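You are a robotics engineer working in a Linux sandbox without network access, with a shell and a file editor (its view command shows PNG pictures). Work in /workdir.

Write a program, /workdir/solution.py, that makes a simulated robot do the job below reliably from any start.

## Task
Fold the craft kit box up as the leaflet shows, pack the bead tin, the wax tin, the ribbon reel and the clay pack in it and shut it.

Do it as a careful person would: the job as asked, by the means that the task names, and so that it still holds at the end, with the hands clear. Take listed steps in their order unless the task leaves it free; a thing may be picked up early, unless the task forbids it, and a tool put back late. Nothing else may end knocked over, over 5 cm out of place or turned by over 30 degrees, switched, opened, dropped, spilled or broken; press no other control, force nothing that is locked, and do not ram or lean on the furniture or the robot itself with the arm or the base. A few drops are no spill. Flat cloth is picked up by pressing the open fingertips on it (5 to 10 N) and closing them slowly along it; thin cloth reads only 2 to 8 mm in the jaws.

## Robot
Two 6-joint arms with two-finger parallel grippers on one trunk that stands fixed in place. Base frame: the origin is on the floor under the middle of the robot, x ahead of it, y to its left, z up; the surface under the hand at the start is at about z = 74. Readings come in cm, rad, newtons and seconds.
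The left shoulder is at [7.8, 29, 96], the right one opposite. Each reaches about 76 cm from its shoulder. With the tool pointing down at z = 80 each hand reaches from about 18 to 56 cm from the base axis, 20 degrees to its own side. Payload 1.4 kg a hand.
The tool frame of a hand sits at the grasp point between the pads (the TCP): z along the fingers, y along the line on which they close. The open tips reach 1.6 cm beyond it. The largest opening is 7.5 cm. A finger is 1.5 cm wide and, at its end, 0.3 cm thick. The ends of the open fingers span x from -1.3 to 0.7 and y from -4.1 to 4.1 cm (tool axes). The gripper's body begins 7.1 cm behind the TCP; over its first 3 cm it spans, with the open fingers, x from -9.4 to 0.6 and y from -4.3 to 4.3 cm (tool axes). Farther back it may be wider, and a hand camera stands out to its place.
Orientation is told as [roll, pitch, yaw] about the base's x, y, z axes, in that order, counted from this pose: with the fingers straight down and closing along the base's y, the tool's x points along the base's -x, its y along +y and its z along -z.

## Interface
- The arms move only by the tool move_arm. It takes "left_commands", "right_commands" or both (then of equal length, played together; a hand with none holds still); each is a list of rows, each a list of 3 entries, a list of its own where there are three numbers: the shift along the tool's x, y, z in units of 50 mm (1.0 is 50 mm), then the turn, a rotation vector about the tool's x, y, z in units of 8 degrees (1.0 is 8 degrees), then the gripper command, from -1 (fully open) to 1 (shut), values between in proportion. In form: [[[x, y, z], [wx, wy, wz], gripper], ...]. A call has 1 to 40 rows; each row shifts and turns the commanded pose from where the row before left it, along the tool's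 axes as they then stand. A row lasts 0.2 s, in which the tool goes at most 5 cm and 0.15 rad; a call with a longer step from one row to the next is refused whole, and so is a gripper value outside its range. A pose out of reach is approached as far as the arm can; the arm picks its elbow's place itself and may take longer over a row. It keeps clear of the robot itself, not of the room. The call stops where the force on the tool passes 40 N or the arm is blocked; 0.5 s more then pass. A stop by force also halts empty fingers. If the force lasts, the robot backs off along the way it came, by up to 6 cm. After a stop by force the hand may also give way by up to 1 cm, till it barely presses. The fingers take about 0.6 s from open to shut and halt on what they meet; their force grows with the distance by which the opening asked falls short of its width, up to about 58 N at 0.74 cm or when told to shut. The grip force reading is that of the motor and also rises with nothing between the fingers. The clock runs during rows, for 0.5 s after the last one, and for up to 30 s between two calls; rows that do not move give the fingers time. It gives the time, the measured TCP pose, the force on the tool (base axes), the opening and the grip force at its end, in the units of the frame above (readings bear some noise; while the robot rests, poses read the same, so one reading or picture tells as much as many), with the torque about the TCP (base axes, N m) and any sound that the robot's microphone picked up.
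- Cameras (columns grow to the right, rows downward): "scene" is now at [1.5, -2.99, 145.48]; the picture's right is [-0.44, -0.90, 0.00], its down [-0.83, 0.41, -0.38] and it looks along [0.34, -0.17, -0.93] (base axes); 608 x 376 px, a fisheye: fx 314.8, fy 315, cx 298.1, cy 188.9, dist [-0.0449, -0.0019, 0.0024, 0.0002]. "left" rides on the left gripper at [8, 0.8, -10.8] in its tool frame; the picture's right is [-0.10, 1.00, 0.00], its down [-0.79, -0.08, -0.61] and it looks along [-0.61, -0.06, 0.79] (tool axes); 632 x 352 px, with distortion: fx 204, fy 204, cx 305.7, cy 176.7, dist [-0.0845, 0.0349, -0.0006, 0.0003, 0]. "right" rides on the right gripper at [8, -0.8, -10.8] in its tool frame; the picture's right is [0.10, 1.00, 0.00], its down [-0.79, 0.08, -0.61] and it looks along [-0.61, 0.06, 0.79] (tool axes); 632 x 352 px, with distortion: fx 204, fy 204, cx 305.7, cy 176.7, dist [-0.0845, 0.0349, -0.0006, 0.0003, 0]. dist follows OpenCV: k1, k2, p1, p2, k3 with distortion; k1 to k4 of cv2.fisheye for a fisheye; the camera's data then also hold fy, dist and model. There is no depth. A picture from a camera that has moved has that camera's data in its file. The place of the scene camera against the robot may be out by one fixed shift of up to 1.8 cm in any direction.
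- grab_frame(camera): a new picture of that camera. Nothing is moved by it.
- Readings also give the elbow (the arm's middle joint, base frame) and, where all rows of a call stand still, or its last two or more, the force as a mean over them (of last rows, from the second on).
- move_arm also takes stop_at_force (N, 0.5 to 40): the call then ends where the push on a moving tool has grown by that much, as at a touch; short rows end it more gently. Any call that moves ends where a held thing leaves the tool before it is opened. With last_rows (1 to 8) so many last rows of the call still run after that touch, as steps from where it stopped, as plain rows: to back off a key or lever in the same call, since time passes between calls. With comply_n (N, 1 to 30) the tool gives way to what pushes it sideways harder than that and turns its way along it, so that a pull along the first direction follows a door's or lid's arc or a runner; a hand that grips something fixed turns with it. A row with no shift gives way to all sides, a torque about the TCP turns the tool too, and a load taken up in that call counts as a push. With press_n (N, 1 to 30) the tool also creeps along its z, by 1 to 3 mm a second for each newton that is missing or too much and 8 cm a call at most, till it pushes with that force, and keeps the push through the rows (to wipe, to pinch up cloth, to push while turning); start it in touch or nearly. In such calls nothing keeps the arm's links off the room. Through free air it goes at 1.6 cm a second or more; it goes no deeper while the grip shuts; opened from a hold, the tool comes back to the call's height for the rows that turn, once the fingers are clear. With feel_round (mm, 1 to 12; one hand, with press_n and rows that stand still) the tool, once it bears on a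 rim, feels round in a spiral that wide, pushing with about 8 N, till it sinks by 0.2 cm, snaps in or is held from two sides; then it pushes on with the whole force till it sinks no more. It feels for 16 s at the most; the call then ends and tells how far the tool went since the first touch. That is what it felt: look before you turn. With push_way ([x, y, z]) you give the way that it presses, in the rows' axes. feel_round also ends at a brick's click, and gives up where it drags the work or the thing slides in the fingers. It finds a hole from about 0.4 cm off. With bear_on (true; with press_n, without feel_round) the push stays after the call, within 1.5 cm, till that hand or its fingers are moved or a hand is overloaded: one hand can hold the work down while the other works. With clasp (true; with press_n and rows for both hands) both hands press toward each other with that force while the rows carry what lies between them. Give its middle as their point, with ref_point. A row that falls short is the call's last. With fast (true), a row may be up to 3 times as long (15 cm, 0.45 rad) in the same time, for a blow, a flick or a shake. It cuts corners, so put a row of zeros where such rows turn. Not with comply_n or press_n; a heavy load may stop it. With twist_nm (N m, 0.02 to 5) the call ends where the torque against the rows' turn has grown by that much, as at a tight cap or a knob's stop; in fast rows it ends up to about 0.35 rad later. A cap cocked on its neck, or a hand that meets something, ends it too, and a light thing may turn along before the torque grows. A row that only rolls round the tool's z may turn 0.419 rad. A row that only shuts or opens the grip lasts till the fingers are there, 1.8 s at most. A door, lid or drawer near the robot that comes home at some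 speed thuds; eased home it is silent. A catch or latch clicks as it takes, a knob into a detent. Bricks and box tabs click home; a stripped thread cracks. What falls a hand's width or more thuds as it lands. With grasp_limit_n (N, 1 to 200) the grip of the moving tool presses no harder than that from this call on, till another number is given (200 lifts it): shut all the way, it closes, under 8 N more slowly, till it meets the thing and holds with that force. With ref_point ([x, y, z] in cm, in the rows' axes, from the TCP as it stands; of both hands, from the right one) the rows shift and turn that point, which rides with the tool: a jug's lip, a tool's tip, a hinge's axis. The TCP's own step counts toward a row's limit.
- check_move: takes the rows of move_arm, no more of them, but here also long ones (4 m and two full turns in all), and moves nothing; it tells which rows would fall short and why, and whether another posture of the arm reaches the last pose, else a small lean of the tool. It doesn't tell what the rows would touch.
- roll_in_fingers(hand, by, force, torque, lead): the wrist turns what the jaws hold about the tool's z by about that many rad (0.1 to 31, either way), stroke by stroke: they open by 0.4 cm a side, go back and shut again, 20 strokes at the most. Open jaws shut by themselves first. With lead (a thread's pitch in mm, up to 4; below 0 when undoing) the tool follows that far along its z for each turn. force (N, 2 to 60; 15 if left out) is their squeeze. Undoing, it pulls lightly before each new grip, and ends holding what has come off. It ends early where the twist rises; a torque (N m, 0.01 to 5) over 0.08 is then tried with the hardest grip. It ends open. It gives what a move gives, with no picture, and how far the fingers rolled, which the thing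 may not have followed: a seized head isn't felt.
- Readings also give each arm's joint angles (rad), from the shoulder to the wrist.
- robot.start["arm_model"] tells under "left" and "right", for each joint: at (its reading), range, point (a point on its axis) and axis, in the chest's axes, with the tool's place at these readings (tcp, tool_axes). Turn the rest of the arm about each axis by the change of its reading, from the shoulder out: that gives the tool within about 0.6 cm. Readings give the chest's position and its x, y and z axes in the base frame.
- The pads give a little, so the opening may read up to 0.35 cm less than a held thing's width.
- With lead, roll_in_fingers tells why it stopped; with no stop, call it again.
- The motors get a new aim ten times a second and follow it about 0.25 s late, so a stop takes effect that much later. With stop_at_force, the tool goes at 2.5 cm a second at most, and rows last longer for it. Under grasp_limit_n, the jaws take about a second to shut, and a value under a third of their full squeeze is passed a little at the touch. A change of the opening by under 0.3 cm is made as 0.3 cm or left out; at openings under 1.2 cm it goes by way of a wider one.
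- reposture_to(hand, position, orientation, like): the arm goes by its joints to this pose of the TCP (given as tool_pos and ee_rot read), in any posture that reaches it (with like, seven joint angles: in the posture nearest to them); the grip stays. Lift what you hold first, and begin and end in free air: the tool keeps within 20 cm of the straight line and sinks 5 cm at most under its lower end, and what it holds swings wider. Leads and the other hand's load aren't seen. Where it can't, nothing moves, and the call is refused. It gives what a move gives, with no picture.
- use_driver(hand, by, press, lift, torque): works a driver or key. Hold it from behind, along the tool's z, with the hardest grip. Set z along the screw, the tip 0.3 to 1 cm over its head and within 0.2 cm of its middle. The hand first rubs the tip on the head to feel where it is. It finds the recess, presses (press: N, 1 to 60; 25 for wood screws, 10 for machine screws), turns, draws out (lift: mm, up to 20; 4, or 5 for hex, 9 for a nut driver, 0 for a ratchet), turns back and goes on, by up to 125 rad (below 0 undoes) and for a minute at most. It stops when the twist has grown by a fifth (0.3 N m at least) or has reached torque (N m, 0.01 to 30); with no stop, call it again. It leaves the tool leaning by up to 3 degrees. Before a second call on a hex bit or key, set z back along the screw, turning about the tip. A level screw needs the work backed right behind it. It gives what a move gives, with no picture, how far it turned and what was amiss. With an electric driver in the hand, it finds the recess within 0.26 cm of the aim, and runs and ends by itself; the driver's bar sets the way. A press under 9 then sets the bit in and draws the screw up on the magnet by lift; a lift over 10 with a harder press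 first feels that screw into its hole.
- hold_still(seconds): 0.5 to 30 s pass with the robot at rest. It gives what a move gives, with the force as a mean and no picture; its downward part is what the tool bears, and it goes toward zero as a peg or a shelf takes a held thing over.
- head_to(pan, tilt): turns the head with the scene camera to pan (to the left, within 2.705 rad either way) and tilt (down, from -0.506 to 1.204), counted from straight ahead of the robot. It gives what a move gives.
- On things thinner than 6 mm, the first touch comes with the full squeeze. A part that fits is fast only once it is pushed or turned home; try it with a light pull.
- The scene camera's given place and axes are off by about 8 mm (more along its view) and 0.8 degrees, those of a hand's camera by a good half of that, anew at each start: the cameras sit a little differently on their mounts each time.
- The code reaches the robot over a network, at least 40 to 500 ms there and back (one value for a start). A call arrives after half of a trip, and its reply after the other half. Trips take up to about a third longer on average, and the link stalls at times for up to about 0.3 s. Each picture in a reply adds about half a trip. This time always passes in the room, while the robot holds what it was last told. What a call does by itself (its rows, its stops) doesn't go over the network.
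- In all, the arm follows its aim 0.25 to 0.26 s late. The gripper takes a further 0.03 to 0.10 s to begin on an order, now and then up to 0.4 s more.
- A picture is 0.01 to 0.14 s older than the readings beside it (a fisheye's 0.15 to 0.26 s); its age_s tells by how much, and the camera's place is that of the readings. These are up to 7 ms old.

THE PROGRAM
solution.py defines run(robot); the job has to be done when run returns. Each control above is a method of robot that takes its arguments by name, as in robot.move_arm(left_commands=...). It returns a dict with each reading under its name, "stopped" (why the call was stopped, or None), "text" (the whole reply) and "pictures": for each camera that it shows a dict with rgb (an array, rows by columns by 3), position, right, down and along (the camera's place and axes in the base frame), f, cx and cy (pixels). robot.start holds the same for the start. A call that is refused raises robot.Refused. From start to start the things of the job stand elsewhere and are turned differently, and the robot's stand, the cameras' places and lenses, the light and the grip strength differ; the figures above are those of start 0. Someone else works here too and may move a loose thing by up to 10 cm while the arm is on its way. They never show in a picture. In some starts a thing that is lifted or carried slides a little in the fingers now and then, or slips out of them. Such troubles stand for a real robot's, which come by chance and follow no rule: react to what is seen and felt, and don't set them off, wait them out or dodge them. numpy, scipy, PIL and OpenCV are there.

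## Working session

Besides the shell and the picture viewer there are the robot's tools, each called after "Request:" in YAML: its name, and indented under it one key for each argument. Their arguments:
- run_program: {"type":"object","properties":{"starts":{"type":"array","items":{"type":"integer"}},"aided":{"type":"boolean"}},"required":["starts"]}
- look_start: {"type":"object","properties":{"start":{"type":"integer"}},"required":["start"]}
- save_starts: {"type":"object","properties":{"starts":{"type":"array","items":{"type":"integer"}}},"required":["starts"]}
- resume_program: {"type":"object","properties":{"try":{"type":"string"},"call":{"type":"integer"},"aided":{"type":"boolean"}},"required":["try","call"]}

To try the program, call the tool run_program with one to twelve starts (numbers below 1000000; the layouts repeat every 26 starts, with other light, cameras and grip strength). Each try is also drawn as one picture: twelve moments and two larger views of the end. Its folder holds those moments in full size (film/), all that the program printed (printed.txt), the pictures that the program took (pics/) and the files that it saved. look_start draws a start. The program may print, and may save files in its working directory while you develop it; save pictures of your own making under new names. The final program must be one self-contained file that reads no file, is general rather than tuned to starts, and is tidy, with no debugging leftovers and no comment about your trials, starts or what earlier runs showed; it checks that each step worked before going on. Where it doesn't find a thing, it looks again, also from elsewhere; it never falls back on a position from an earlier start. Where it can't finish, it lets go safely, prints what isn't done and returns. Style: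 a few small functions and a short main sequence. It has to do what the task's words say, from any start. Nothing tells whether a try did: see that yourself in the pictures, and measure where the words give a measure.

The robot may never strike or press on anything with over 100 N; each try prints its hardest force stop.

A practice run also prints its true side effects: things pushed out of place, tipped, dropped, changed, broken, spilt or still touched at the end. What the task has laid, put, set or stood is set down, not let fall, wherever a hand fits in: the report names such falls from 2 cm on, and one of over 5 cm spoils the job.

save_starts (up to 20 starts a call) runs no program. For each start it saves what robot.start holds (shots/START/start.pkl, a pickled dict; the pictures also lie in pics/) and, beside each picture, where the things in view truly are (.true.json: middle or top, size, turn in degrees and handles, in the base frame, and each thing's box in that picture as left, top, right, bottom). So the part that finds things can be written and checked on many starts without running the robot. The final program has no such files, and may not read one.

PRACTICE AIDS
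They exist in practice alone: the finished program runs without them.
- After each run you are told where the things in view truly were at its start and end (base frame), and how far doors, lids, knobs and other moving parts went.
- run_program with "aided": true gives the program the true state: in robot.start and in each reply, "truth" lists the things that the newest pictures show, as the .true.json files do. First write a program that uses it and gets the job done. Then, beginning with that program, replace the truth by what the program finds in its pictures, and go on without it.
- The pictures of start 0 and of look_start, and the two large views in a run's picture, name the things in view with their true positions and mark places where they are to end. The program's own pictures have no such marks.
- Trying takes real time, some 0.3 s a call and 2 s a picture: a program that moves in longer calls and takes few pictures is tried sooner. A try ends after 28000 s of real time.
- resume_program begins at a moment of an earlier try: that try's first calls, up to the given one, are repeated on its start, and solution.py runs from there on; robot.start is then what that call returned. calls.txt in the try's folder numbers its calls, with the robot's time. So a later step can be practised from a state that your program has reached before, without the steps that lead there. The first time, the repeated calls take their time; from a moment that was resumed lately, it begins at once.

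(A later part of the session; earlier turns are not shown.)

```bash
cd /workdir; cat dev/ops2.py dev/ops3.py dev/ops4.py dev/ops5.py dev/ops6.py
```

```text
Z = vec(0, 0, 1)
def leaning(box, arm, at, pitch, yaw):
    """Box-frame turn of a tool that is yawed against the arm's heading and pitched away from the shoulder."""
    p = box.world(at); h = np.degrees(np.arctan2(p[1] - 30 * arm.side, p[0] - 6))
    return turn(2, h - box.yaw) @ turn(1, -pitch) @ turn(2, yaw)
def raised(way, z): return way._replace(at=vec(*way.at[:2], TABLE + z), force=np.zeros(3))
def rise(arm, z=12, width=None):
    w = arm.way; at = arm.point(w.off)
    arm.go([w._replace(force=np.zeros(3), at=at + Z * .5, width=width), raised(w._replace(at=at, width=width), z)], step=2)
def park(arm, z=24):
    arm.swing(Way(vec(30, 30 * arm.side, TABLE + z), DOWN, TIP, arm.way.width, np.zeros(3)))
def wall_grips(box, arm, s, us=(0,), rolls=(0, 10, 20, 30), then=()):
    for u in us:
      for flip in (0, 180):
        for roll in rolls:
            for slant in range(-30, 41, 10):
                R = turn(0, -s * roll) @ turn(1, -slant) @ turn(2, flip)
                at = box.folded(left_side=90 - roll, right_side=90 - roll).on('left side' if s > 0 else 'right side', u, s * 10.6)
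                at0 = box.on('left side' if s > 0 else 'right side', u, s * 11.5)
                yield Plan(arm, [box.way(at0 + 6 * Z, R, 5), box.way(at0 - Z, R, 5), box.way(at, R, 5)] + [b.way(at, R, 5) for b in then], abs(roll - 10) * .3 + abs(slant) * .2, flip=flip, roll=roll, slant=slant, u=u)
def take(arm, plan, limit=30):
    arm.swing(raised(plan.ways[0], 13)); arm.go(plan.ways[:2], step=1.5)
    arm.go([plan.ways[2]._replace(width=0)], grasp_limit_n=limit); arm.grip(0, limit)

BLADE = np.array([(x, y, -3.6) for x in (0.8, -3.6) for y in (-1.25, 1.25)])
def tipped(towards, degrees):
    """Leans an upright thing towards a level direction."""
    return Rotation.from_rotvec(np.cross(Z, towards) * np.radians(degrees)).as_matrix()
def ear_sweeps(box, arm, s, e, rho=4.2, end=140):
    angles = np.radians([0, 25, 50, 75, 100, 120, end])
    normals = [vec(-e * np.sin(a), s * -np.cos(a), 0) * -1 for a in angles]
    path = [vec(e * (7.32 + rho * np.cos(a)), s * (8.9 - rho * np.sin(a)), 1.3 + 1.2 * np.sin(min(a, 1.57))) + .6 * n for a, n in zip(angles, normals)]
    start = path[0] + vec(0, s * 2.2, 0)
    weights = (3, 3, 2, .5, .2, .5, 1)
    for pitch in range(-10, 46, 10):
        for yaw in range(-90, 91, 30):
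          for l0, l1 in ((0, 0), (15, 0), (30, 0), (15, 15), (30, 15), (30, 30), (40, 15)):
            R0 = leaning(box, arm, path[3], pitch, yaw)
            Rs = [tipped(n, l) @ R0 for n, l in zip(normals, np.interp(angles, [.9, 1.8], [l0, l1]))]
            bad = [(-(BLADE @ (R @ DOWN).T) @ n).max() for R, n in zip(Rs, normals)]
            cost = 6 * np.dot(weights, np.maximum(bad, 0)) + .1 * (l0 + l1)
            ways = [box.way(start + 6 * Z, Rs[0], 0), box.way(start, Rs[0], 0)] + [box.way(p, R, 0) for p, R in zip(path, Rs)]
            ways += [ways[-3], ways[-4], ways[-4]._replace(at=ways[-4].at + 5.5 * Z)]
            plan = Plan(arm, ways, cost, pitch=pitch, yaw=yaw, lean=(l0, l1), bad=np.array(bad))
            plan.cost += 15 * max(0, 5.5 - (plan.balls[0][:, :15, 2] - plan.balls[1][:15]).min() + TABLE)
            yield plan
def carried(way, box, goal):
    return way._replace(at=goal.world(box.local(way.at)), R=goal.R @ box.R.T @ way.R)
def holding(arm): return Plan(arm, [arm.way])
def last(plan): return plan.balls[0][-1], plan.balls[1]
def roll_overs(box, arm, tilt=18):
    for flip in (1, -1):
      for v in (0, -3, 3):
        for slant in range(-30, 41, 10):
          for lean in (30, 20):
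            O = lambda l: turn(1, -l) @ turn(0, slant) @ turn(2, 90 * flip)
            face = vec(-.6, -flip * .8, -.5)
            up = box.tilted(tilt, 7.65)
            ways = [up.way(vec(-20.5, v, 6), O(lean + tilt), 0, off=face), up.way(vec(-20.5, v, .3), O(lean + tilt), 0, off=face)]
            boxes = [up, up]
            def push(b, a, top, inner, r, w, R, off, N, S=0):
                c = b.folded(front=a, top=top, inner=inner)
                boxes.append(b); ways.append(b.way(c.on('inner', -r, v, -.15), R, w, c.frame('inner')[0] @ vec(S, 0, N), off))
            for t, a, S in ((1, -3, 1), (1, 12, 1.2), (1, 28, 1), (.8, 44, .5), (.5, 58, 0)):
                push(box.tilted(tilt * t, 7.65), a, 5, 4, 17.7, 0, O(lean + tilt * t), face, 1.5, S)
            for a, top, inner, r, l, w, N in ((75, 8, 5, 16.2, lean, 0, 2), (91, 10, 8, 16.4, lean, 0, 3), (91, 30, 8, 16.4, lean, 0, 4), (91, 50, 8, 16.4, lean, 3, 4), (91, 70, 8, 16.4, lean, 4.8, 4), (91, 88, 8, 16.4, lean * .8, 4.8, 4),
                                           (91, 92, 28, 16.4, lean / 2, 4.2, 5), (91, 92, 50, 16.3, 5, 3.4, 5), (91, 92, 72, 16.1, 0, 2.2, 1), (90, 90, 86, 16.1, 0, 1.4, 0)):
                push(box, a, top, inner, r, w, O(l), finger(w, -flip), N)
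            plan = Plan(arm, ways, abs(v) + (30 - lean) * .5 + abs(slant - 15 * flip) * .2, flip=flip, v=v, slant=slant, lean=lean)
            plan.boxes = boxes
            yield plan
def settle(arm):
    p, R = arm.pose()
    arm.way = arm.way._replace(at=p + R @ arm.way.off, R=R); arm.q = inverse(arm.side, p, R)
def with_wall(way, box, s, degrees):
    """The holder's way after it has turned its wall up by so many degrees."""
    spin, pivot = box.R @ turn(0, s * degrees) @ box.R.T, box.world(vec(0, s * 8.65, .15))
    return way._replace(at=pivot + spin @ (way.at - pivot), R=spin @ way.R)

def compliance(arm):
    w = arm.way; _, _, points, axes = forward(arm.side, arm.q)
    J = np.cross(axes, (w.at - points) / 100)
    return 100 * J.T @ (J / STIFFNESS[:, None])
def insist(arm, most=12, within=.45, tries=3):
    """Pushes harder till the tool is at its place; gives the extra force."""
    first = arm.way.force
    for _ in range(tries):
        miss = arm.way.at - arm.point(arm.way.off)
        if np.linalg.norm(miss) < within: break
        force = arm.way.force + np.linalg.solve(compliance(arm) + .1 * np.eye(3), miss)
        arm.go([arm.way._replace(force=force * min(1, most / np.linalg.norm(force)))])
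    return arm.way.force - first
FLAPS = {'left side': ((0, 8.65), 90, 4.8), 'right side': ((0, -8.65), -90, 4.8), 'left wing': ((21, 8.2), 90, 3.9), 'right wing': ((21, -8.2), -90, 3.9), 'tuck': ((26.75, 0), 0, 3.95)}
def flap_plans(box, arm, name, top=40):
    (u, v), heading, length = FLAPS[name]
    F = turn(2, heading)
    for shift in (0, -2, 2):
      for flip in (1, -1):
        for slant in range(-10, 31, 10):
            def way(x, z, tilt, w, N=0, flip=flip, slant=slant, shift=shift, pin=True, side=0):
                R = F @ turn(1, -tilt) @ turn(2, 90 * flip) @ turn(1, -slant)
                return box.way(vec(u, v, z) + F @ vec(x, shift, 0), R, w, -N * Z - side * F[:, 0], finger(w, flip) if pin else TIP)
            d = 6 - length
            yield Plan(arm, [way(-d, 7, -2, 7.5), way(-d, .3, -2, 7.5, 30), way(-d, .3, top, 6, 30), way(-4.5, .3, top, 2, 30)], abs(shift) + abs(slant - 5) * .3, way=way, flip=flip, slant=slant, shift=shift, length=length)
def width(arm): return float(arm.read('gripper_width'))
def cycle(D, arm, plan, name, th, S=16, N=30, top=40, gap=1.5, step=.5):
    way = plan.notes['way']; flip = plan.notes['flip']; L = plan.notes['length']
    d = min(7.5 - gap - L * np.cos(np.radians(th)), L + .3)
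    o = ['%s %.0f d%.1f' % (name, th, d)]
    def note(tag):
        w = width(arm); p = arm.point(finger(w, flip)); a, b = way(0, 0, 0, 0).at, way(1, 0, 0, 0).at
        y = arm.pose()[1][:, 1] * -flip
        o.append('| %s t%.0f a%.0f w%.2f g%.0f x%.1f' % (tag, np.degrees(np.arcsin(y[2])), D.box.angles[name], w, arm.read('grip_force'), (p - a) @ (b - a)))
        return float((p - a) @ (b - a))
    arm.swing(way(-d, 7, -2, 7.5))
    if th < 50:
        arm.go([way(-d, 1.3, -2, 7.5), way(3.75 - d, .15, -2, 7.5, N, pin=False)], step=1.3, grasp_limit_n=200)
        arm.go([way(3.75 - d, .15, -2, 7.5 - gap - 1.6, N, pin=False)], step=9, still=3, grasp_limit_n=S); x = note('sq')
        d = np.clip(width(arm) - L * np.cos(np.radians(th)), .5, 5); ways = []
        for t in np.linspace(0, top, 5)[1:]:
            a = np.radians(t); w = d * np.cos(a) + np.sqrt(max(L * L - (L * np.sin(np.radians(th)) + d * np.sin(a)) ** 2, 0))
            ways.append(way(x, .3, t, w, N, side=4)._replace(width=max(w - 1.2, 0)))
        arm.go(ways[:2], step=step); note('up'); arm.go(ways[2:], step=step); note('top')
    else:
        x = -d; arm.go([way(-d, 1.3, 15, 7.5), way(-d, .3, 18, 7.5, N), way(-d, .3, 35, 5, N)], step=1, grasp_limit_n=S); note('pin')
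    arm.go([way(x, .3, 35, 1.8, N, side=4)._replace(width=0)], step=.6, still=3); note('shut')
    arm.go([way(x, .3, 20, 7.5, N / 2)], step=1.5, grasp_limit_n=200)
    arm.go([way(x, 1, 20, 7.5), way(x, 7, 0, 7.5)], step=2)
    say(*o, 't%.0f' % D.reply['time_s'], D.state())
def off_table(plan, least=1.5):
    """Adds the cost of coming near the table with anything but the fingers' ends."""
    centres, radii = plan.balls
    big = radii > 0.9
    plan.floor = (centres[:, big, 2] - radii[big]).min() - TABLE
    plan.cost += 15 * max(least - plan.floor, 0)
    return plan
def blend(a, b, t):
    return Box(*(a.origin + (b.origin - a.origin) * t)[:2], a.yaw + (b.yaw - a.yaw) * t, a.angles)
def tip_ups(arm, s, boxes):
    """Pinches a side wall of the tray and takes it through these places."""
    for u in (-2, 0, 2):
        for slant in range(-10, 51, 10):
            R = turn(1, -slant)
            b = boxes[0]; at = vec(u, s * 8.65, 2.0); back = R @ Z
            ways = [b.way(at + 7 * back, R, 4), b.way(at + 3.5 * back, R, 4), b.way(at, R, 4)]
            ways += [b.way(at, R, 0)._replace(force=-3 * Z) for b in boxes[1:]]
            yield off_table(Plan(arm, ways, abs(slant - 30) * .1, u=u, slant=slant))
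def tipping(a, b):
    return [blend(a, b, min(t / 75, 1)).tilted(t, 7.65) for t in (0, 10, 20, 30, 45, 60, 75, 88)] + [b.tilted(50, 7.65)]
EDGE = np.array([(x, 0, 1.6 - h) for h in np.arange(0, 5, .25) for x in (0.7, -1.3 - h)])
def ear_presses(box, arm, s, e):
    for flip in (0, 180):
      for pitch in range(-10, 41, 10):
        R = turn(1, -pitch) @ turn(2, flip)
        edge = (EDGE - TIP) @ (R @ DOWN).T + 1.5 * Z
        lead = (-e * edge[edge[:, 2] < 4.6, 0]).max()
        def way(a, g, w, z=1.5): return box.way(vec(e * (7.32 - a + lead), s * (8.8 - g + w / 2), z), R, w)
        ways = [way(-4, 3.6, 5, 8), way(-4, 3.6, 5), way(0, 3.6, 5), way(2.2, 3.2, 4.4), way(3.4, 2.4, 3.2), way(4.4, 1.5, 1.9), way(5, 1.35, 1.5),
                way(3, 3, 4.4), way(-1, 3.6, 5), way(-2, 3.6, 5, 8)]
        yield off_table(Plan(arm, ways, 4 * lead, flip=flip, pitch=pitch, lead=lead))
def front_grips(box, arm, then=()):
    for v in (-4, 0, 4):
        for flip in (1, -1):
            for slant in range(-40, 41, 10):
                R = turn(0, slant) @ turn(2, 90 * flip); at = vec(-7.3, v, 2.2)
                yield Plan(arm, [box.way(at + 6 * Z, R, 4), box.way(at, R, 4)] + [b.way(at, R, 4) for b in then], abs(slant) * .1, v=v, flip=flip, slant=slant)
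def lid_pushes(box, arm, states):
    for v in (-3, 0, 3):
        for pitch in range(0, 41, 10):
            ways = []; first_pitch = pitch
            for back, lid, force in states:
                pitch = first_pitch * np.interp(back + lid, [45, 100], [1, 0]); R = turn(1, -pitch)
                b = box.folded(back=back, lid=lid); corner = b.on('lid', 26.75, v, -.15)
                if back + lid < 95: at = corner + vec(1.0 + 2.2 * np.tan(np.radians(pitch)), 0, -2.2)
                else: at = b.on('lid', 24.2, v, -.15) + vec(1.0, 0, 0)
                ways.append(box.way(at, R, 0, b.frame('lid')[0] @ vec(0, 0, force)))
            first = ways[0]._replace(at=ways[0].at + box.R @ vec(2.5, 0, 0), force=np.zeros(3))
            yield Plan(arm, [first._replace(at=first.at + 8 * Z), first] + ways, first_pitch * .3, v=v, pitch=first_pitch)
def flatten(arm, plan, d=4.9, N=20):
    way = plan.notes['way']
    arm.swing(way(-d, 8, 15, 7.5)); arm.go([way(-d, 1.3, 15, 7.5), way(-d, .3, 15, 7.5, N)], step=1.3, grasp_limit_n=200)
    arm.go([way(-d, .3, 28, 5.5, N), way(-d, .3, 28, 3.6, N), way(-d, .3, 20, 2.6, N), way(-d + 1.25, .3, 0, 2.5, N, pin=False), way(-d, .3, 25, 2.6, N * .7)], step=.5)
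    arm.go([way(-d, .3, 28, 4.6, N * .7), way(-d, .3, 22, 6, N * .7), way(-d, .3, 20, 7.5, N * .7)], step=.25)
    arm.go([way(-d, 1, 20, 7.5), way(-d, 8, 10, 7.5)], step=2)
def backstops(box, arm):
    for v in (-3, 0):
        for flip in (1, -1):
            for lean in (20, 30):
                for slant in range(-40, 41, 10):
                    R = turn(1, -lean) @ turn(0, slant) @ turn(2, 90 * flip); at = vec(-8.3, v, 1.8)
                    yield Plan(arm, [box.way(at + vec(-2, 0, 7), R, 0), box.way(at - vec(1.5, 0, 0), R, 0), box.way(at, R, 0)], abs(slant) * .1, v=v, flip=flip, slant=slant, lean=lean)
def lid_pushes(box, arm, states):
    for v in (0, 3):
      for yaw in (0, 45, 90, -45, -90):
       for roll in (0, 15, -15):
        for first_pitch in range(0, 41, 10):
            ways = []
            for back, lid, force in states:
                pitch = first_pitch * np.interp(back + lid, [45, 100], [1, 0]); R = turn(0, roll) @ turn(1, -pitch) @ turn(2, yaw)
                b = box.folded(back=back, lid=lid); corner = b.on('lid', 26.75, v, -.15)
                if back + lid < 95: at = corner + vec(1.0 + 2.2 * np.tan(np.radians(pitch)), 0, -2.2)
                else: at = b.on('lid', 24.2, v, -.15) + vec(np.interp(lid, [45, 80], [1, 0]), 0, 0)
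                ways.append(box.way(at, R, 0, b.frame('lid')[0] @ vec(0, 0, force)))
            first = ways[0]._replace(at=ways[0].at + box.R @ vec(2.5, 0, 0), force=np.zeros(3))
            yield Plan(arm, [first._replace(at=first.at + 8 * Z), first] + ways, first_pitch * .3 + abs(roll) * .1, v=v, pitch=first_pitch, yaw=yaw, roll=roll)
WALLS = [p for p in PANELS if p != 'base']
def carries(box, arm, at, size, yaw, slot):
    heading = np.degrees(np.arctan2(at[1] - 30 * arm.side, at[0] - 6))
    for pitch in range(0, 46, 9):
        for a in ([heading + d for d in (0, -25, 25)] if yaw is None else [yaw + 180 * k for k in (-1, 0, 1)]):
            for b in (0, -90, 90, -20, 20):
                R, S = turn(2, a) @ turn(1, -pitch) @ DOWN, turn(2, b) @ turn(1, -pitch)
                p, q = vec(at[0], at[1], 74.4 + .35 + np.sin(np.radians(pitch))), vec(*slot, .3 + .35 + np.sin(np.radians(pitch)))
                q[:2] += S[:2, 2] * -.5; p[:2] += R[:2, 2] * .5
                ways = [Way(p + Z * z, R, TIP, size + 1, np.zeros(3)) for z in (8, 0)] + [box.way(q + z * Z, S, size + 1) for z in (8, 0)]
                yield off_table(Plan(arm, ways, .1 * pitch + .02 * abs(b), pitch=pitch, a=round(a), b=b).keep_off(box, .5, WALLS))
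def lid_hooks(box, arm, states):
    for flip in (1, -1):
        for slant in range(-40, 41, 10):
            ways = []
            for back, lid, r, lean, w, force in states:
                R = turn(1, lean) @ turn(0, slant) @ turn(2, 90 * flip)
                b = box.folded(back=back, lid=lid)
                ways.append(box.way(b.on('lid', 12.45 + r, 0, -.45), R, w, b.frame('lid')[0] @ vec(0, 0, force), finger(w, flip)))
            first = ways[0]._replace(at=ways[0].at + box.R @ vec(4, 0, -.5))
            yield off_table(Plan(arm, [first._replace(at=first.at + box.R @ vec(3, 0, 9)), first] + ways, abs(slant) * .1, flip=flip, slant=slant))
def tuck_pushes(box, arm, points):
    for flip in (1, -1):
        for slant in range(-30, 31, 10):
            R = turn(0, slant) @ turn(2, 90 * flip)
            yield off_table(Plan(arm, [box.way(vec(u, 0, z), turn(1, -35 if z < 5 else -22) @ R, 0, (F, 0, 0)) for u, z, F in points], abs(slant) * .2, flip=flip, slant=slant))
def lid_pushes(box, arm, states):
    for first_pitch in range(0, 41, 10):
        for roll in (0, -15, 15):
            ways = []
            for back, lid, r, force in states:
                R = turn(0, roll * (back + lid < 100)) @ turn(1, -first_pitch * np.interp(back + lid, [45, 100], [1, 0]))
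                b = box.folded(back=back, lid=lid)
                ways.append(box.way(b.on('lid', 12.45 + min(r, 14.3), 0, -.15), R, 7, b.frame('lid')[0] @ vec(0, 0, force), vec(.7, 0, 1.6 - 2.4 * (r > 14))))
            first = ways[0]._replace(at=ways[0].at + box.R @ vec(2.5, 0, 0))
            yield off_table(Plan(arm, [first._replace(at=first.at + 9 * Z), first] + ways, first_pitch * .3 + abs(roll), pitch=first_pitch, roll=roll))
```

```bash
cd /workdir; for e in e23 e24 e25 e26 e27 e32 e33 e34; do echo "#### $e"; cat dev/$e.py; done; ls dev runs
```

```text
#### e23
def run(robot):
    D, L, R = begin(robot)
    park(R)
    for name, key in (('left side', 'LS'), ('right side', 'RS')):
        p = cheapest(flap_plans(D.box, L, name)); way = p.notes['way']; d = 4.8
        L.swing(way(-d, 8, 15, 7.5)); L.go([way(-d, 1.3, 15, 7.5), way(-d, .3, 18, 7.5, 30)], step=1.3); D.log(L, 'pin')
        def press(S, N=30):
            L.go([way(-d, .3, 35, 5, N), way(-d, .3, 35, 2.5, N)._replace(width=0)], step=.6, still=3, grasp_limit_n=S); D.log(L, 'S%d' % S)
        def release():
            L.go([way(-d, .3, 20, 7.5, 20)], step=1, grasp_limit_n=200); D.log(L, 'rel')
        if key == 'LS':
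            press(12); press(20); press(30, 35); release(); press(20); D.call('hold_still', seconds=20); D.log(L, 'held'); release(); D.call('hold_still', seconds=10); D.log(L, 'later')
        else:
            for k in range(4): press(15); release()
        L.go([way(-d, 1, 20, 7.5), way(-d, 8, 10, 7.5)], step=2)
    park(L); D.pic('scene')
#### e24
def run(robot):
    D, L, R = begin(robot)
    for s, worker, holder, es in ((1, L, R, (-1, 1)), (-1, R, L, (1, -1))):
        park(worker)
        box = D.box; goals = {-1: Box(47, 14, -5), 1: Box(33, 14, -8)}
        hold = cheapest(wall_grips(box, holder, -s, us=(-3, 0), rolls=(5,), then=goals.values())); show('hold', hold)
        take(holder, hold); settle(holder); D.log(holder, 'held')
        for e in es:
            D.go(holder, [carried(holder.way, D.box, goals[e])], 'moved'); D.pic('scene')
            w = cheapest(p.keep_from(last(holding(holder))) for p in ear_sweeps(D.box, worker, s, e, end=125)); show('ear', w)
            worker.swing(raised(w.ways[0], 12))
            D.go(worker, w.ways[:2], '', step=1.5)
            D.go(worker, w.ways[2:9], 'swept')
            D.go(worker, w.ways[9:], 'out', step=1.5)
            w = cheapest(p.keep_from(last(holding(holder))) for p in ear_presses(D.box, worker, s, e)); show('press', w)
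            worker.swing(w.ways[0]); D.go(worker, w.ways[1:2], step=1.5)
            for k in range(2, 7): D.go(worker, [w.ways[k]], 'p%d' % k, still=2 * (k == 6))
            D.pic(worker.name)
            D.go(worker, w.ways[7:], 'out'); rise(worker, 14)
        park(worker)
        holder.grip(5); rise(holder); D.log(holder, 'free')
    park(L); D.pic('scene')
#### e25
def front(D, L, R):
    box, goal = D.box, Box(46, 15, -2, D.box.angles)
    hold, w = cheapest_pair(wall_grips(box, L, 1, us=(2, 3), rolls=(0,), then=[goal.tilted(18, 7.65), goal]), roll_overs(goal, R)); show('front', hold, w)
    take(L, hold, 200); settle(L); D.log(L, 'held')
    D.go(L, [carried(L.way, D.box, goal)], 'moved'); D.pic('scene')
    box = D.box; grip = L.way
    w = cheapest(p.keep_from(last(holding(L))) for p in roll_overs(box, R)); show('front', w)
    hs = [carried(grip, box, b) for k, b in enumerate(w.boxes)]
    D.go(L, hs[:1], 'tilt')
    R.swing(raised(w.ways[0], 16)); D.go(R, w.ways[:2], 'down')
    extra = np.zeros(3)
    for k in range(2, len(w.ways)):
        D.together({L: [hs[k]._replace(force=-18 * Z * (k >= 8))], R: [w.ways[k]._replace(force=w.ways[k].force + extra * .7)]})
        if 8 <= k <= 14: extra = extra * .7 + insist(R)
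        else: extra = extra * 0
        D.log(R, 'k%d %s' % (k, D.B.T @ R.way.force))
    R.grip(0, 25); D.log(R, 'squeezed'); D.pic('right')
    R.grip(3); D.log(R, 'open')
def run(robot):
    D, L, R = begin(robot)
    p = cheapest(wall_grips(D.box, R, -1, us=(0, -3), rolls=(-4,))); take(R, p); D.log(R, 'nudge'); R.grip(5); rise(R); park(R); D.log(R, 'free')
    front(D, L, R)
    rise(R, 14); park(R)
    D.go(L, [carried(L.way, D.box, Box(42, 16, 2))], 'moved'); L.grip(4); rise(L, 12); D.pic('scene')
    box = D.box
    p = cheapest(tip_ups(L, 1, tipping(box, Box(23.5, 17, 8)))); show('tip', p); say(p.floor)
    L.swing(raised(p.ways[0], 12)); L.go(p.ways[:3], step=1.5); L.grip(0); D.log(L, 'held')
    for k, w in enumerate(p.ways[3:]):
        D.go(L, [w], 'k%d' % k)
        if k in (2, 6): D.pic('scene')
    L.grip(4); D.log(L, 'open'); rise(L, 22); D.log(L, 'up'); park(L); D.pic('scene', 'left'); D.log(L, 'end')
    say([(n, t.get('now')) for n, t in D.T.items() if 'lid' in n or 'tuck' in n])
#### e26
def run(robot):
    D, L, R = begin(robot)
    L.way = L.way._replace(width=0); R.way = R.way._replace(width=4.2)
    L.go([L.way._replace(force=-15 * Z)]); box = D.box
    O = lambda l: turn(1, -l) @ turn(0, 10) @ turn(2, 90)
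    def way(l, w, z, u=-7.65): return box.way(vec(u + w / 2 - .15, -3, z), O(l), w)
    D.go(R, [way(0, 4.2, 1.0)], 'low')
    D.go(R, [way(0, 2.4, .9)], 'in')
    for S in (25, 40, 200):
        D.go(R, [way(0, 2, .9)._replace(width=0)], 'S%d' % S, still=3, grasp_limit_n=S)
        if width(R) < 1.2: break
    for l in (6, 12, -4, 12):
        if width(R) < 1.2: break
        D.go(R, [way(l, 1.6, 1.1)._replace(width=0)], 'l%d' % l, step=.5)
    D.pic('right'); R.grip(3); D.log(R, 'open')
    rise(R, 14); park(R)
    L.go([L.way._replace(force=0 * Z)])
    D.go(L, [carried(L.way, D.box, Box(42, 16, 2))], 'moved'); L.grip(4); rise(L, 12); D.pic('scene')
    box = D.box; end = Box(25, 17, 8)
    p = cheapest(tip_ups(L, 1, tipping(box, end) + [end.tilted(30, 7.65), Box(28, 17, 8).tilted(15, 7.65), Box(29, 17, 8)])); show('tip', p); say(p.floor)
    L.swing(raised(p.ways[0], 12)); L.go(p.ways[:3], step=1.5); L.grip(0); D.log(L, 'held')
    for k, w in enumerate(p.ways[3:]):
        D.go(L, [w], 'k%d' % k)
    L.grip(4); D.log(L, 'open'); rise(L, 22); D.log(L, 'up'); park(L); D.pic('scene', 'left'); D.log(L, 'end')
    say([(n, t.get('now')) for n, t in D.T.items() if 'lid' in n or 'tuck' in n])
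#### e27
def run(robot):
    D, L, R = begin(robot)
    park(L); D.pic('scene', 'left'); say([n[14:] for n in D.T])
    for name in ('right wing', 'left wing', 'tuck'):
        for k in range(5):
            p = cheapest(flap_plans(D.box, L, name)); th = D.box.angles[name]
            if k == 0: say({a: b for a, b in p.notes.items() if a != 'way'}, p.cost, p.slack)
            if th > 86 or name == 'tuck' and k == 3: break
            cycle(D, L, p, name, th if name != 'tuck' or th else (0, 25, 60)[k])
            D.pic('left')
    park(L); D.pic('scene'); say([n[14:] for n in D.T])
#### e32
def run(robot):
    D, L, R = begin(robot); D.pic('left')
    p = cheapest(flap_plans(D.box, L, 'tuck')); way = p.notes['way']; d = 2.5; N = 22; th = 29; Lg = 3.95
    L.swing(way(-d, 7, -2, 7.5)); L.go([way(-d, 1.3, -2, 7.5), way(3.75 - d, .15, -2, 7.5, N, pin=False)], step=1.3, grasp_limit_n=200)
    D.go(L, [way(3.75 - d, .15, -2, 4.4, N, pin=False)], 'sq', step=9, still=3, grasp_limit_n=16)
    x = -2.0
    for t, w in ((10, 4.2), (20, 3.5), (30, 3.3)):
        D.go(L, [way(x, .3, t, w, N, side=3)], 't%d' % t, step=.5)
        if D.box.angles['tuck'] > 85: break
    L.go([way(x, .3, 20, 7.5, N / 2)], step=1, grasp_limit_n=200); D.go(L, [way(x, 1, 20, 7.5), way(x, 7, 0, 7.5)], 'out', step=2)
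    for name in ('right wing', 'left wing'):
        flatten(L, cheapest(flap_plans(D.box, L, name))); D.log(L, name)
    park(L); D.pic('scene')
    box = D.box; up = box.tilted(box.angles['back'], 7.65); end = Box(37, 10, 42)
    p = cheapest(tip_ups(L, 1, [up, blend(box, end, .5).tilted(18, 7.65), end])); show('down', p)
    L.swing(raised(p.ways[0], 16)); L.go(p.ways[:3], step=1.5); L.grip(0); D.log(L, 'held')
    L.go(p.ways[3:]); L.grip(4); rise(L, 22); park(L); D.pic('scene'); D.log(L, 'free')
    box = D.box; e = box.angles['back']
    states = [(e, 0, 0), (45, 0, .5), (60, 0, .7), (75, 0, 1), (89, 0, 1), (90, 15, 1.5), (90, 30, 1.5), (90, 45, 1.5), (90, 58, 1.5)]
    h, w = cheapest_pair(corner_grips(box, R), lid_pushes(box, L, states), 2); show('close', w, h)
    R.swing(raised(h.ways[0], 14)); R.go(h.ways); R.grip(0, 40); D.log(R, 'hold')
    L.swing(w.ways[0]); L.go(w.ways[1:2])
    D.go(L, w.ways[2:], 'creased'); D.go(L, w.ways[-2:3:-1], 'back')
    L.go([L.way._replace(at=L.way.at + box.R @ vec(4, 0, 4), force=0 * Z)]); D.pic('scene'); D.log(L, 'off')
#### e33
def pack(D, R):
    for name, size, slot in (('bead tin', 4.8, (3.1, 3.5)), ('ribbon reel', 5, (3.1, -3.5)), ('wax tin', 4.2, (-2.7, 3.5)), ('clay pack', 3.8, (-2.5, -3.5))):
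        t = D.T[name]; p = cheapest(carries(D.box, R, t['centre'], size, t['yaw'] if 'clay' in name else None, slot)); show(name, p)
        w = p.ways
        R.swing(w[0]._replace(width=7.3)); D.go(R, [w[1]._replace(width=7.3)], 'down', step=1.5)
        R.go([w[1]._replace(width=0)], step=9, still=4, grasp_limit_n=5); say(width(R), R.read('grip_force'))
        R.go([w[0]._replace(width=0)], step=1.5); R.swing(w[2]._replace(width=0)); D.go(R, [w[3]._replace(width=0, force=-2 * Z)], 'set', step=1.2)
        R.go([w[3]], step=9, still=2); R.go([w[2]], step=1.5); D.pic('right'); say(D.box.local(vec(*D.T[name]['centre'])), D.T[name]['tilt'])
def run(robot):
    D, L, R = begin(robot)
    pack(D, R); park(R); D.pic('scene'); say('CALL', D.reply['time_s'])
    box = D.box; e = box.angles['back']
    states = [(e, 0, 13, 60, 0, 0), (45, 0, 11.5, 55, 0, .5), (60, 0, 10, 48, 0, 1), (75, 2, 8.5, 40, 0, 1.5), (88, 6, 7, 37, 0, 2), (90, 20, 6, 37, 3, 3), (90, 35, 5.2, 37, 6, 3.5), (90, 50, 4.8, 37, 6.3, 4), (90, 66, 4.6, 37, 6, 4), (90, 70, 4.6, 37, 5.8, 5), (90, 80, 4.6, 37, 5.8, 12), (90, 90, 4.6, 37, 5.8, 15)]
    points = [(-10.5, 9, 0), (-9.5, 3.6, 0), (-8.2, 3.6, 0), (-11.5, 4, 0), (-11.5, 7.5, 0), (-9.5, 7.5, 0), (-8.5, 7.2, 2), (-7.5, 6.8, 3.5), (-6.6, 6.4, 4.5), (-5.8, 6.1, 4.5)]
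    w = cheapest(lid_hooks(box, L, states)); h = cheapest(p.keep_from(last(w)) for p in tuck_pushes(box, R, points)); show('close', w, h)
    R.swing(raised(h.ways[0], 14)); D.go(R, h.ways[:3], 'stop')
    L.swing(w.ways[0]); D.go(L, w.ways[1:2], 'under')
    for k in range(2, 11): D.go(L, [w.ways[k]], str(states[k - 2]))
    for k in range(3, 10):
        D.go(R, [h.ways[k]], str(points[k]))
        if k in (4, 9): D.pic('right')
    for k in range(11, 13): D.go(L, [w.ways[k]], str(states[k - 2]))
    D.pic('right'); D.go(R, [h.ways[4]], 'away'); D.go(L, w.ways[13:], 'home'); D.pic('right')
    L.grip(7); rise(L, 16); D.log(L, 'off'); D.pic('right'); rise(R, 18); park(L); park(R); D.call('hold_still', seconds=10); D.pic('scene'); D.log(L, 'end')
#### e34
def run(robot):
    D, L, R = begin(robot)
    box = D.box; e = box.angles['back']
    states = [(e, 0, 15, 0), (45, 0, 15, .3), (60, 1, 15, .5), (75, 3, 15, .8), (88, 6, 15, 1), (90, 18, 11.5, 1.5), (90, 32, 9, 2), (90, 45, 7, 2.5)]
    tucks = [(58, 42, 0, 3), (58, 52, 1.5, 3), (58, 68, 3, 3), (59, 85, 4.5, 3.5), (61, 104, 5, 4), (66, 106, 5, 4), (72, 106, 5, 5), (77, 106, 5, 12), (83, 106, 4, 16)]
    states += [(90, a, 7, F) for a, _, _, F in tucks] + [(90, 90, 7, 16)]
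    tips = [box.folded(back=90, lid=a, tuck=t).on('tuck', 30.8, 0, -.15) for a, t, _, _ in tucks]
    points = [(-12, 4.9, 0), (-9.5, 3.6, 0), (-8.2, 3.6, 0), (-12, 4, 0), (-12, tips[0][2] - 1.6, 0)] + [(min(p[0] - .3, -5.7), max(p[2] - 1.6, 5.4), t[2]) for p, t in zip(tips, tucks)]
    w = cheapest(lid_pushes(box, L, states)); h = cheapest(p.keep_from(last(w)) for p in tuck_pushes(box, R, points)); show('close', w, h)
    R.swing(raised(h.ways[0], 14)); D.go(R, h.ways[:3], 'stop')
    L.swing(w.ways[0]); D.go(L, w.ways[1:10], '45')
    new = D.box; w.ways = [carried(x, box, new) for x in w.ways]; h.ways = [carried(x, box, new) for x in h.ways]
    D.go(L, w.ways[10:11], '58')
    D.go(R, h.ways[3:5], 'clear')
    for k in range(len(tucks)):
        D.together({L: [w.ways[10 + k]], R: [h.ways[5 + k]]}); D.log(R, str(tucks[k])); say('      ', D.tip(L, L.way.off), L.read('ft_force'))
        if k in (0, 4, 6): D.pic('right')
    D.pic('right'); D.go(R, [h.ways[-1]._replace(force=0 * Z), h.ways[4]], 'away'); D.go(L, w.ways[-1:], 'home'); D.pic('right')
    rise(L, 16); D.log(L, 'off'); D.pic('right'); rise(R, 18); park(L); park(R); D.call('hold_still', seconds=10); D.pic('scene'); D.log(L, 'end')
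dev:
base0.py
base1.py
devlib.py
dry.py
e1.py
e10.py
e11.py
e12.py
e13.py
e14.py
e15.py
e16.py
e17.py
e18.py
e19.py
e2.py
e20.py
e21.py
e22.py
e23.py
e24.py
e25.py
e26.py
e27.py
e28.py
e29.py
e3.py
e30.py
e31.py
e32.py
e33.py
e34.py
e4.py
e5.py
e6.py
e7.py
e8.py
e9.py
fit1.py
fit2.py
geo.py
kin.py
last.sh
mk.sh
mont.py
ops1.py
ops2.py
ops3.py
ops4.py
ops5.py
ops6.py
p1_motion.py
p2_model.py
top.py
vz.py

runs:
003_start0
004_start0
005_start0
006_start0
007_start0
008_start0
009_start0
010_start0
011_start0
012_start0
013_start0
014_start0
015_start0
016_start0
017_start0
018_start0
019_start0
020_start0
021_start0
022_start0
023_start0
024_start0
025_start0
026_start0
027_start0
028_start0
029_start0
030_start0
031_start0
032_start0
033_start0
034_start0
035_start0
036_start0
037_start0
038_start0
039_start0
040_start0
041_start0
042_start0
043_start0
044_start0
045_start0
046_start0
```

View /workdir/tmp/grid0.png

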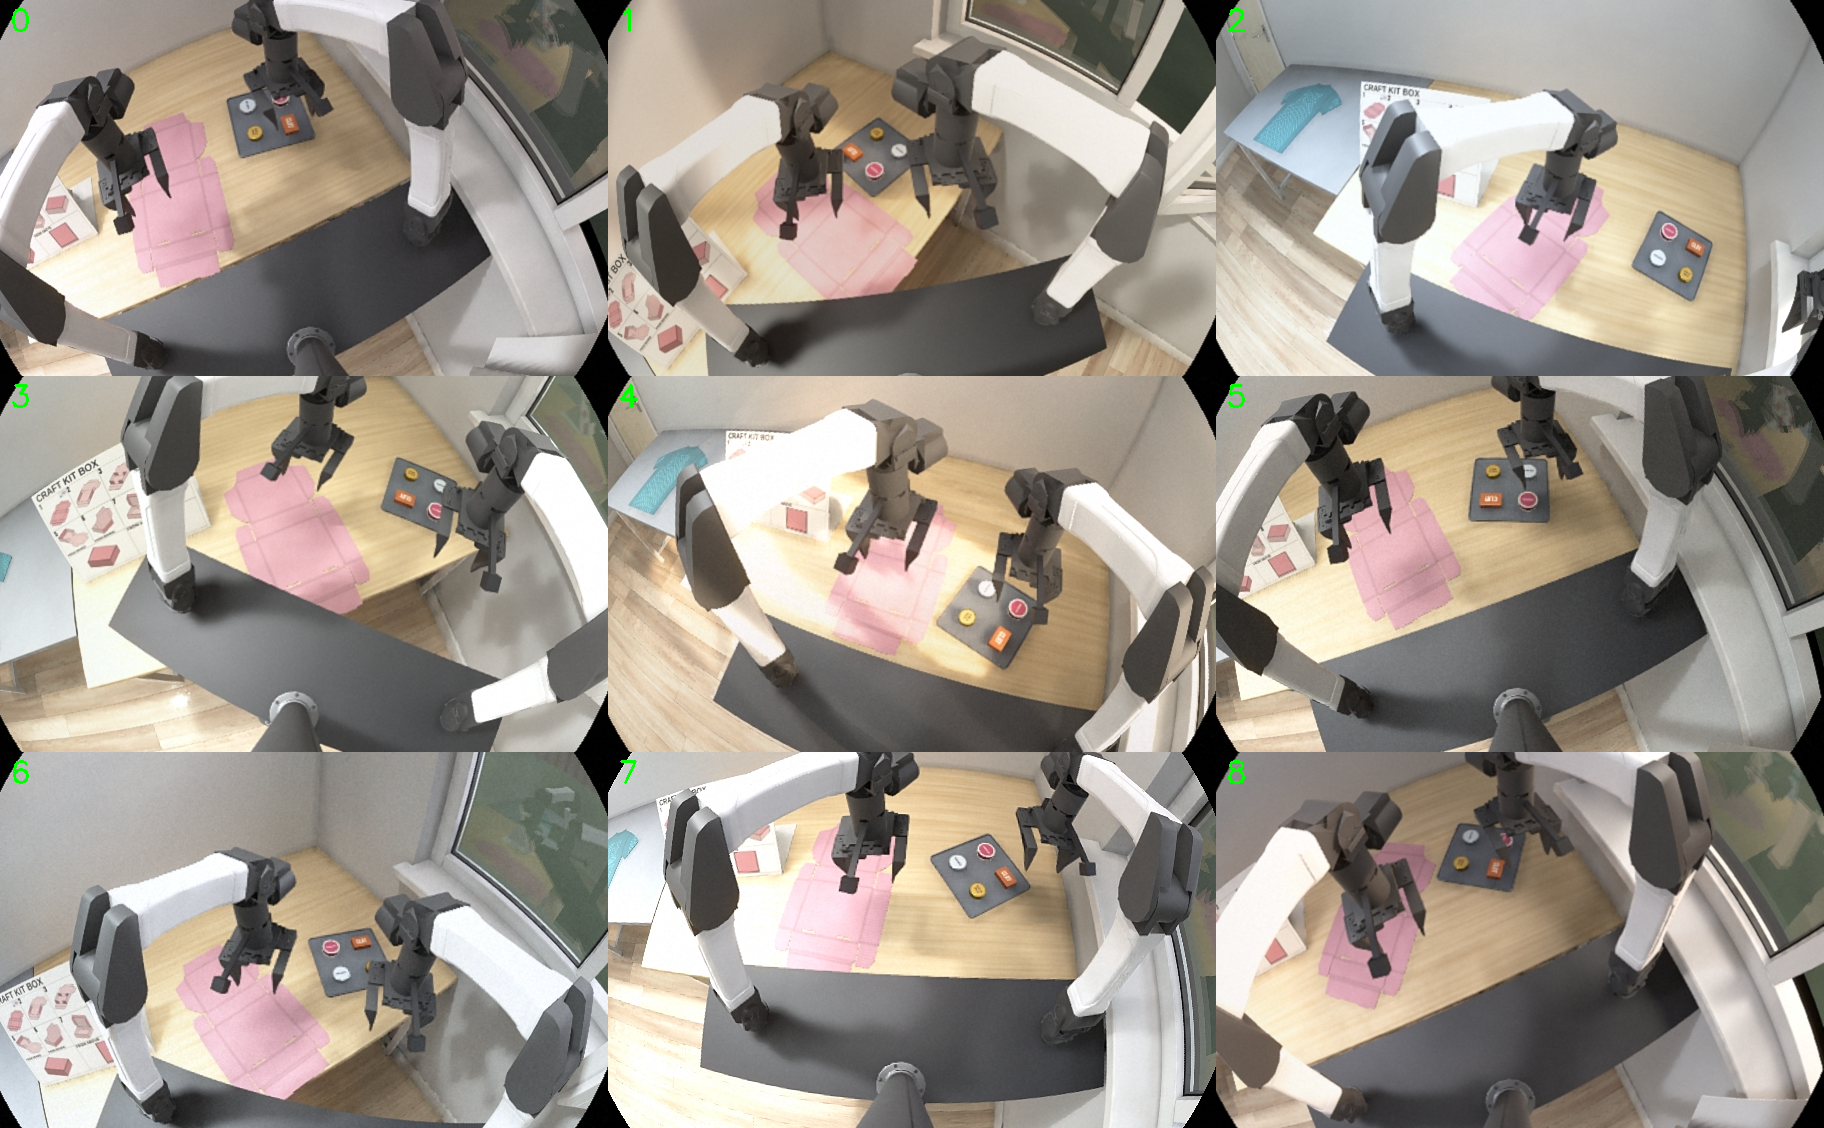

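```bash
cd /workdir; python3 - <<'E'
import pickle,glob,json
for d in sorted(glob.glob('runs/*')):
    try: S=pickle.load(open(d+'/shots.pkl','rb'))
    except Exception as e: continue
    print(d, ''.join(s['camera'][0] for s in S), end=' | ')
print()
s=pickle.load(open('shots/0/start.pkl','rb')); print(s.keys()); print({k:v for k,v in s['pictures']['left'].items() if k!='rgb'})
j=json.load(open(glob.glob('shots/0/pics/*scene*.true.json')[0])); print(j.keys())
for t in j['things']: print(t)
E
```

```text
runs/017_start0 slllllllsssl | runs/018_start0 slls | runs/019_start0 ss | runs/020_start0 ssllls | runs/021_start0 ssllllsrrrrs | runs/022_start0 ssllsllsrrsrrs | runs/023_start0 sssrrrrrrrlr | runs/024_start0 sssrrrrrrrrlr | runs/025_start0 sssrrrrrrrrlr | runs/026_start0 sssrrrrrrrlr | runs/027_start0 sslls | runs/028_start0 sssssl | runs/029_start0 ss | runs/030_start0 sslslsrsrs | runs/031_start0 ssrssssl | runs/032_start0 srssl | runs/033_start0 sslllllllllllllls | runs/034_start0 ssl | runs/035_start0 slrrrrrrrrls | runs/036_start0 sss | runs/037_start0 sssssssrls | runs/038_start0 srrrrs | runs/039_start0 srrrrs | runs/040_start0 srrrs | runs/041_start0 slsss | runs/042_start0 srrrrsrrrrrs | runs/043_start0 srrrrrs | runs/044_start0 srrrrrs | runs/045_start0 srrrrrrs | runs/046_start0 srrrrrrs | 
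dict_keys(['stopped', 'text', 'time_s', 'left_tool_pos', 'left_ee_rot', 'left_ft_force', 'left_moment', 'left_gripper_width', 'left_grip_force', 'left_joint angles', 'left_elbow', 'right_tool_pos', 'right_ee_rot', 'right_ft_force', 'right_moment', 'right_gripper_width', 'right_grip_force', 'right_joint angles', 'right_elbow', 'chest position', 'chest axes', 'head pan, tilt', 'pictures', 'arm_model'])
{'position': array([ 22.02,  15.46, 108.94]), 'right': array([0.1065, 0.9943, 0.0046]), 'down': array([ 0.7826, -0.0867,  0.6164]), 'along': array([ 0.6132, -0.062 , -0.7874]), 'f': 204.0, 'cx': 305.7, 'cy': 176.7, 'fy': 204.0, 'dist': array([-0.0845,  0.0349, -0.0006,  0.0003,  0.    ]), 'model': 'radial', 'age_s': 0.039}
dict_keys(['time_s', 'things'])
{'name': 'craft kit box', 'centre': [37.7, 16.8, 74.1], 'size': [17.3, 15.3, 0.3], 'yaw': -98.0, 'tilt': 0, 'foot_top_z': [74.0, 74.3], 'box': [143, 177, 213, 253]}
{'name': 'bead tin', 'centre': [58.1, -12.1, 75.3], 'size': [4.8, 4.8, 1.8], 'yaw': 171.0, 'tilt': 0, 'foot_top_z': [74.4, 76.2], 'box': [240, 98, 258, 115]}
{'name': 'craft kit box inside', 'top': [37.9, 16.8, 74.3], 'size': [14.6, 11.6], 'yaw': -98.0}
{'name': 'wax tin', 'centre': [48.6, -10.6, 75.3], 'size': [4.2, 4.2, 1.8], 'yaw': 171.0, 'tilt': 0, 'foot_top_z': [74.4, 76.2], 'box': [247, 125, 264, 142]}
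{'name': 'ribbon reel', 'centre': [56.5, -21.6, 75.3], 'size': [5.0, 5.0, 1.8], 'yaw': 171.0, 'tilt': 0, 'foot_top_z': [74.4, 76.2], 'box': [272, 96, 290, 108]}
{'name': 'clay pack', 'centre': [47.0, -20.1, 75.3], 'size': [5.6, 3.8, 1.8], 'yaw': 171.0, 'tilt': 0, 'foot_top_z': [74.4, 76.2], 'box': [280, 115, 299, 136]}
{'name': 'craft kit box front wall', 'centre': [27.7, 18.3, 74.1], 'moves': 'turns', 'axis': [0.14, 0.99, 0.0], 'pivot': [30.1, 17.9, 74.1], 'now': -0.0, 'shut_open': [90.0, 0.0], 'box': [149, 228, 219, 273]}
{'name': 'craft kit box wall top', 'centre': [25.0, 18.6, 74.1], 'moves': 'turns', 'axis': [0.14, 0.99, 0.0], 'pivot': [25.4, 18.6, 74.1], 'now': -0.0, 'shut_open': [90.0, 0.0], 'box': [153, 247, 218, 274]}
{'name': 'craft kit box right front ear', 'centre': [26.0, 7.3, 74.1], 'handles': [[23.8, 8.1, 74.1]], 'moves': 'turns', 'axis': [0.14, 0.99, 0.0], 'pivot': [28.9, 6.9, 74.1], 'now': -0.0, 'shut_open': [90.0, 0.0], 'box': [214, 224, 235, 253]}
{'name': 'craft kit box inner wall', 'centre': [22.3, 19.0, 74.1], 'handles': [[20.8, 19.2, 74.1]], 'moves': 'turns', 'axis': [0.14, 0.99, 0.0], 'pivot': [24.7, 18.7, 74.1], 'now': -0.0, 'shut_open': [90.0, 0.0], 'box': [154, 250, 222, 293]}
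{'name': 'craft kit box right side', 'centre': [36.2, 5.9, 74.1], 'moves': 'turns', 'axis': [-0.99, 0.14, 0.0], 'pivot': [36.5, 8.3, 74.1], 'now': 0.0, 'shut_open': [90.0, 0.0], 'box': [201, 172, 231, 231]}
{'name': 'supplies tray', 'centre': [52.6, -16.1, 74.5], 'size': [21.0, 21.0, 1.0], 'yaw': 171.0, 'tilt': 0, 'foot_top_z': [74.0, 75.0], 'box': [224, 88, 316, 159]}
{'name': 'craft kit box left front ear', 'centre': [29.1, 29.2, 74.1], 'handles': [[26.7, 28.6, 74.1]], 'moves': 'turns', 'axis': [0.14, 0.99, 0.0], 'pivot': [32.0, 28.9, 74.1], 'now': -0.0, 'shut_open': [90.0, 0.0], 'box': [136, 247, 154, 275]}
{'name': 'craft kit box left side', 'centre': [39.3, 27.8, 74.1], 'moves': 'turns', 'axis': [0.99, -0.14, 0.0], 'pivot': [38.9, 25.4, 74.1], 'now': 0.0, 'shut_open': [90.0, 0.0], 'box': [130, 196, 152, 255]}
{'name': 'craft kit box back wall', 'centre': [47.7, 15.4, 74.1], 'moves': 'turns', 'axis': [-0.14, -0.99, 0.0], 'pivot': [45.3, 15.8, 74.1], 'now': -0.0, 'shut_open': [90.0, 0.0], 'box': [142, 161, 201, 196]}
{'name': 'craft kit box right back ear', 'centre': [46.1, 4.5, 74.1], 'handles': [[48.2, 4.6, 74.1]], 'moves': 'turns', 'axis': [-0.14, -0.99, 0.0], 'pivot': [43.4, 4.8, 74.1], 'now': 0.0, 'shut_open': [90.0, 0.0], 'box': [198, 156, 218, 177]}
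```

```bash
cd /workdir; python3 - <<'E'
import pickle,cv2,numpy as np
ims=[]
for r,i in (('020',2),('020',4),('030',2),('030',6),('033',4),('033',12),('042',2),('046',2),('046',6)):
    s=pickle.load(open(f'runs/{r}_start0/shots.pkl','rb'))[i]; im=s['P']['rgb'][...,::-1].copy(); im=cv2.resize(im,(632,352)); cv2.putText(im,f'{r}/{i} {s["camera"]}',(5,20),0,.6,(0,255,0),2); ims.append(im)
cv2.imwrite('tmp/a.png',np.vstack([np.hstack(ims[i:i+3]) for i in (0,3,6)]))
E
```

```text
(no output)
```

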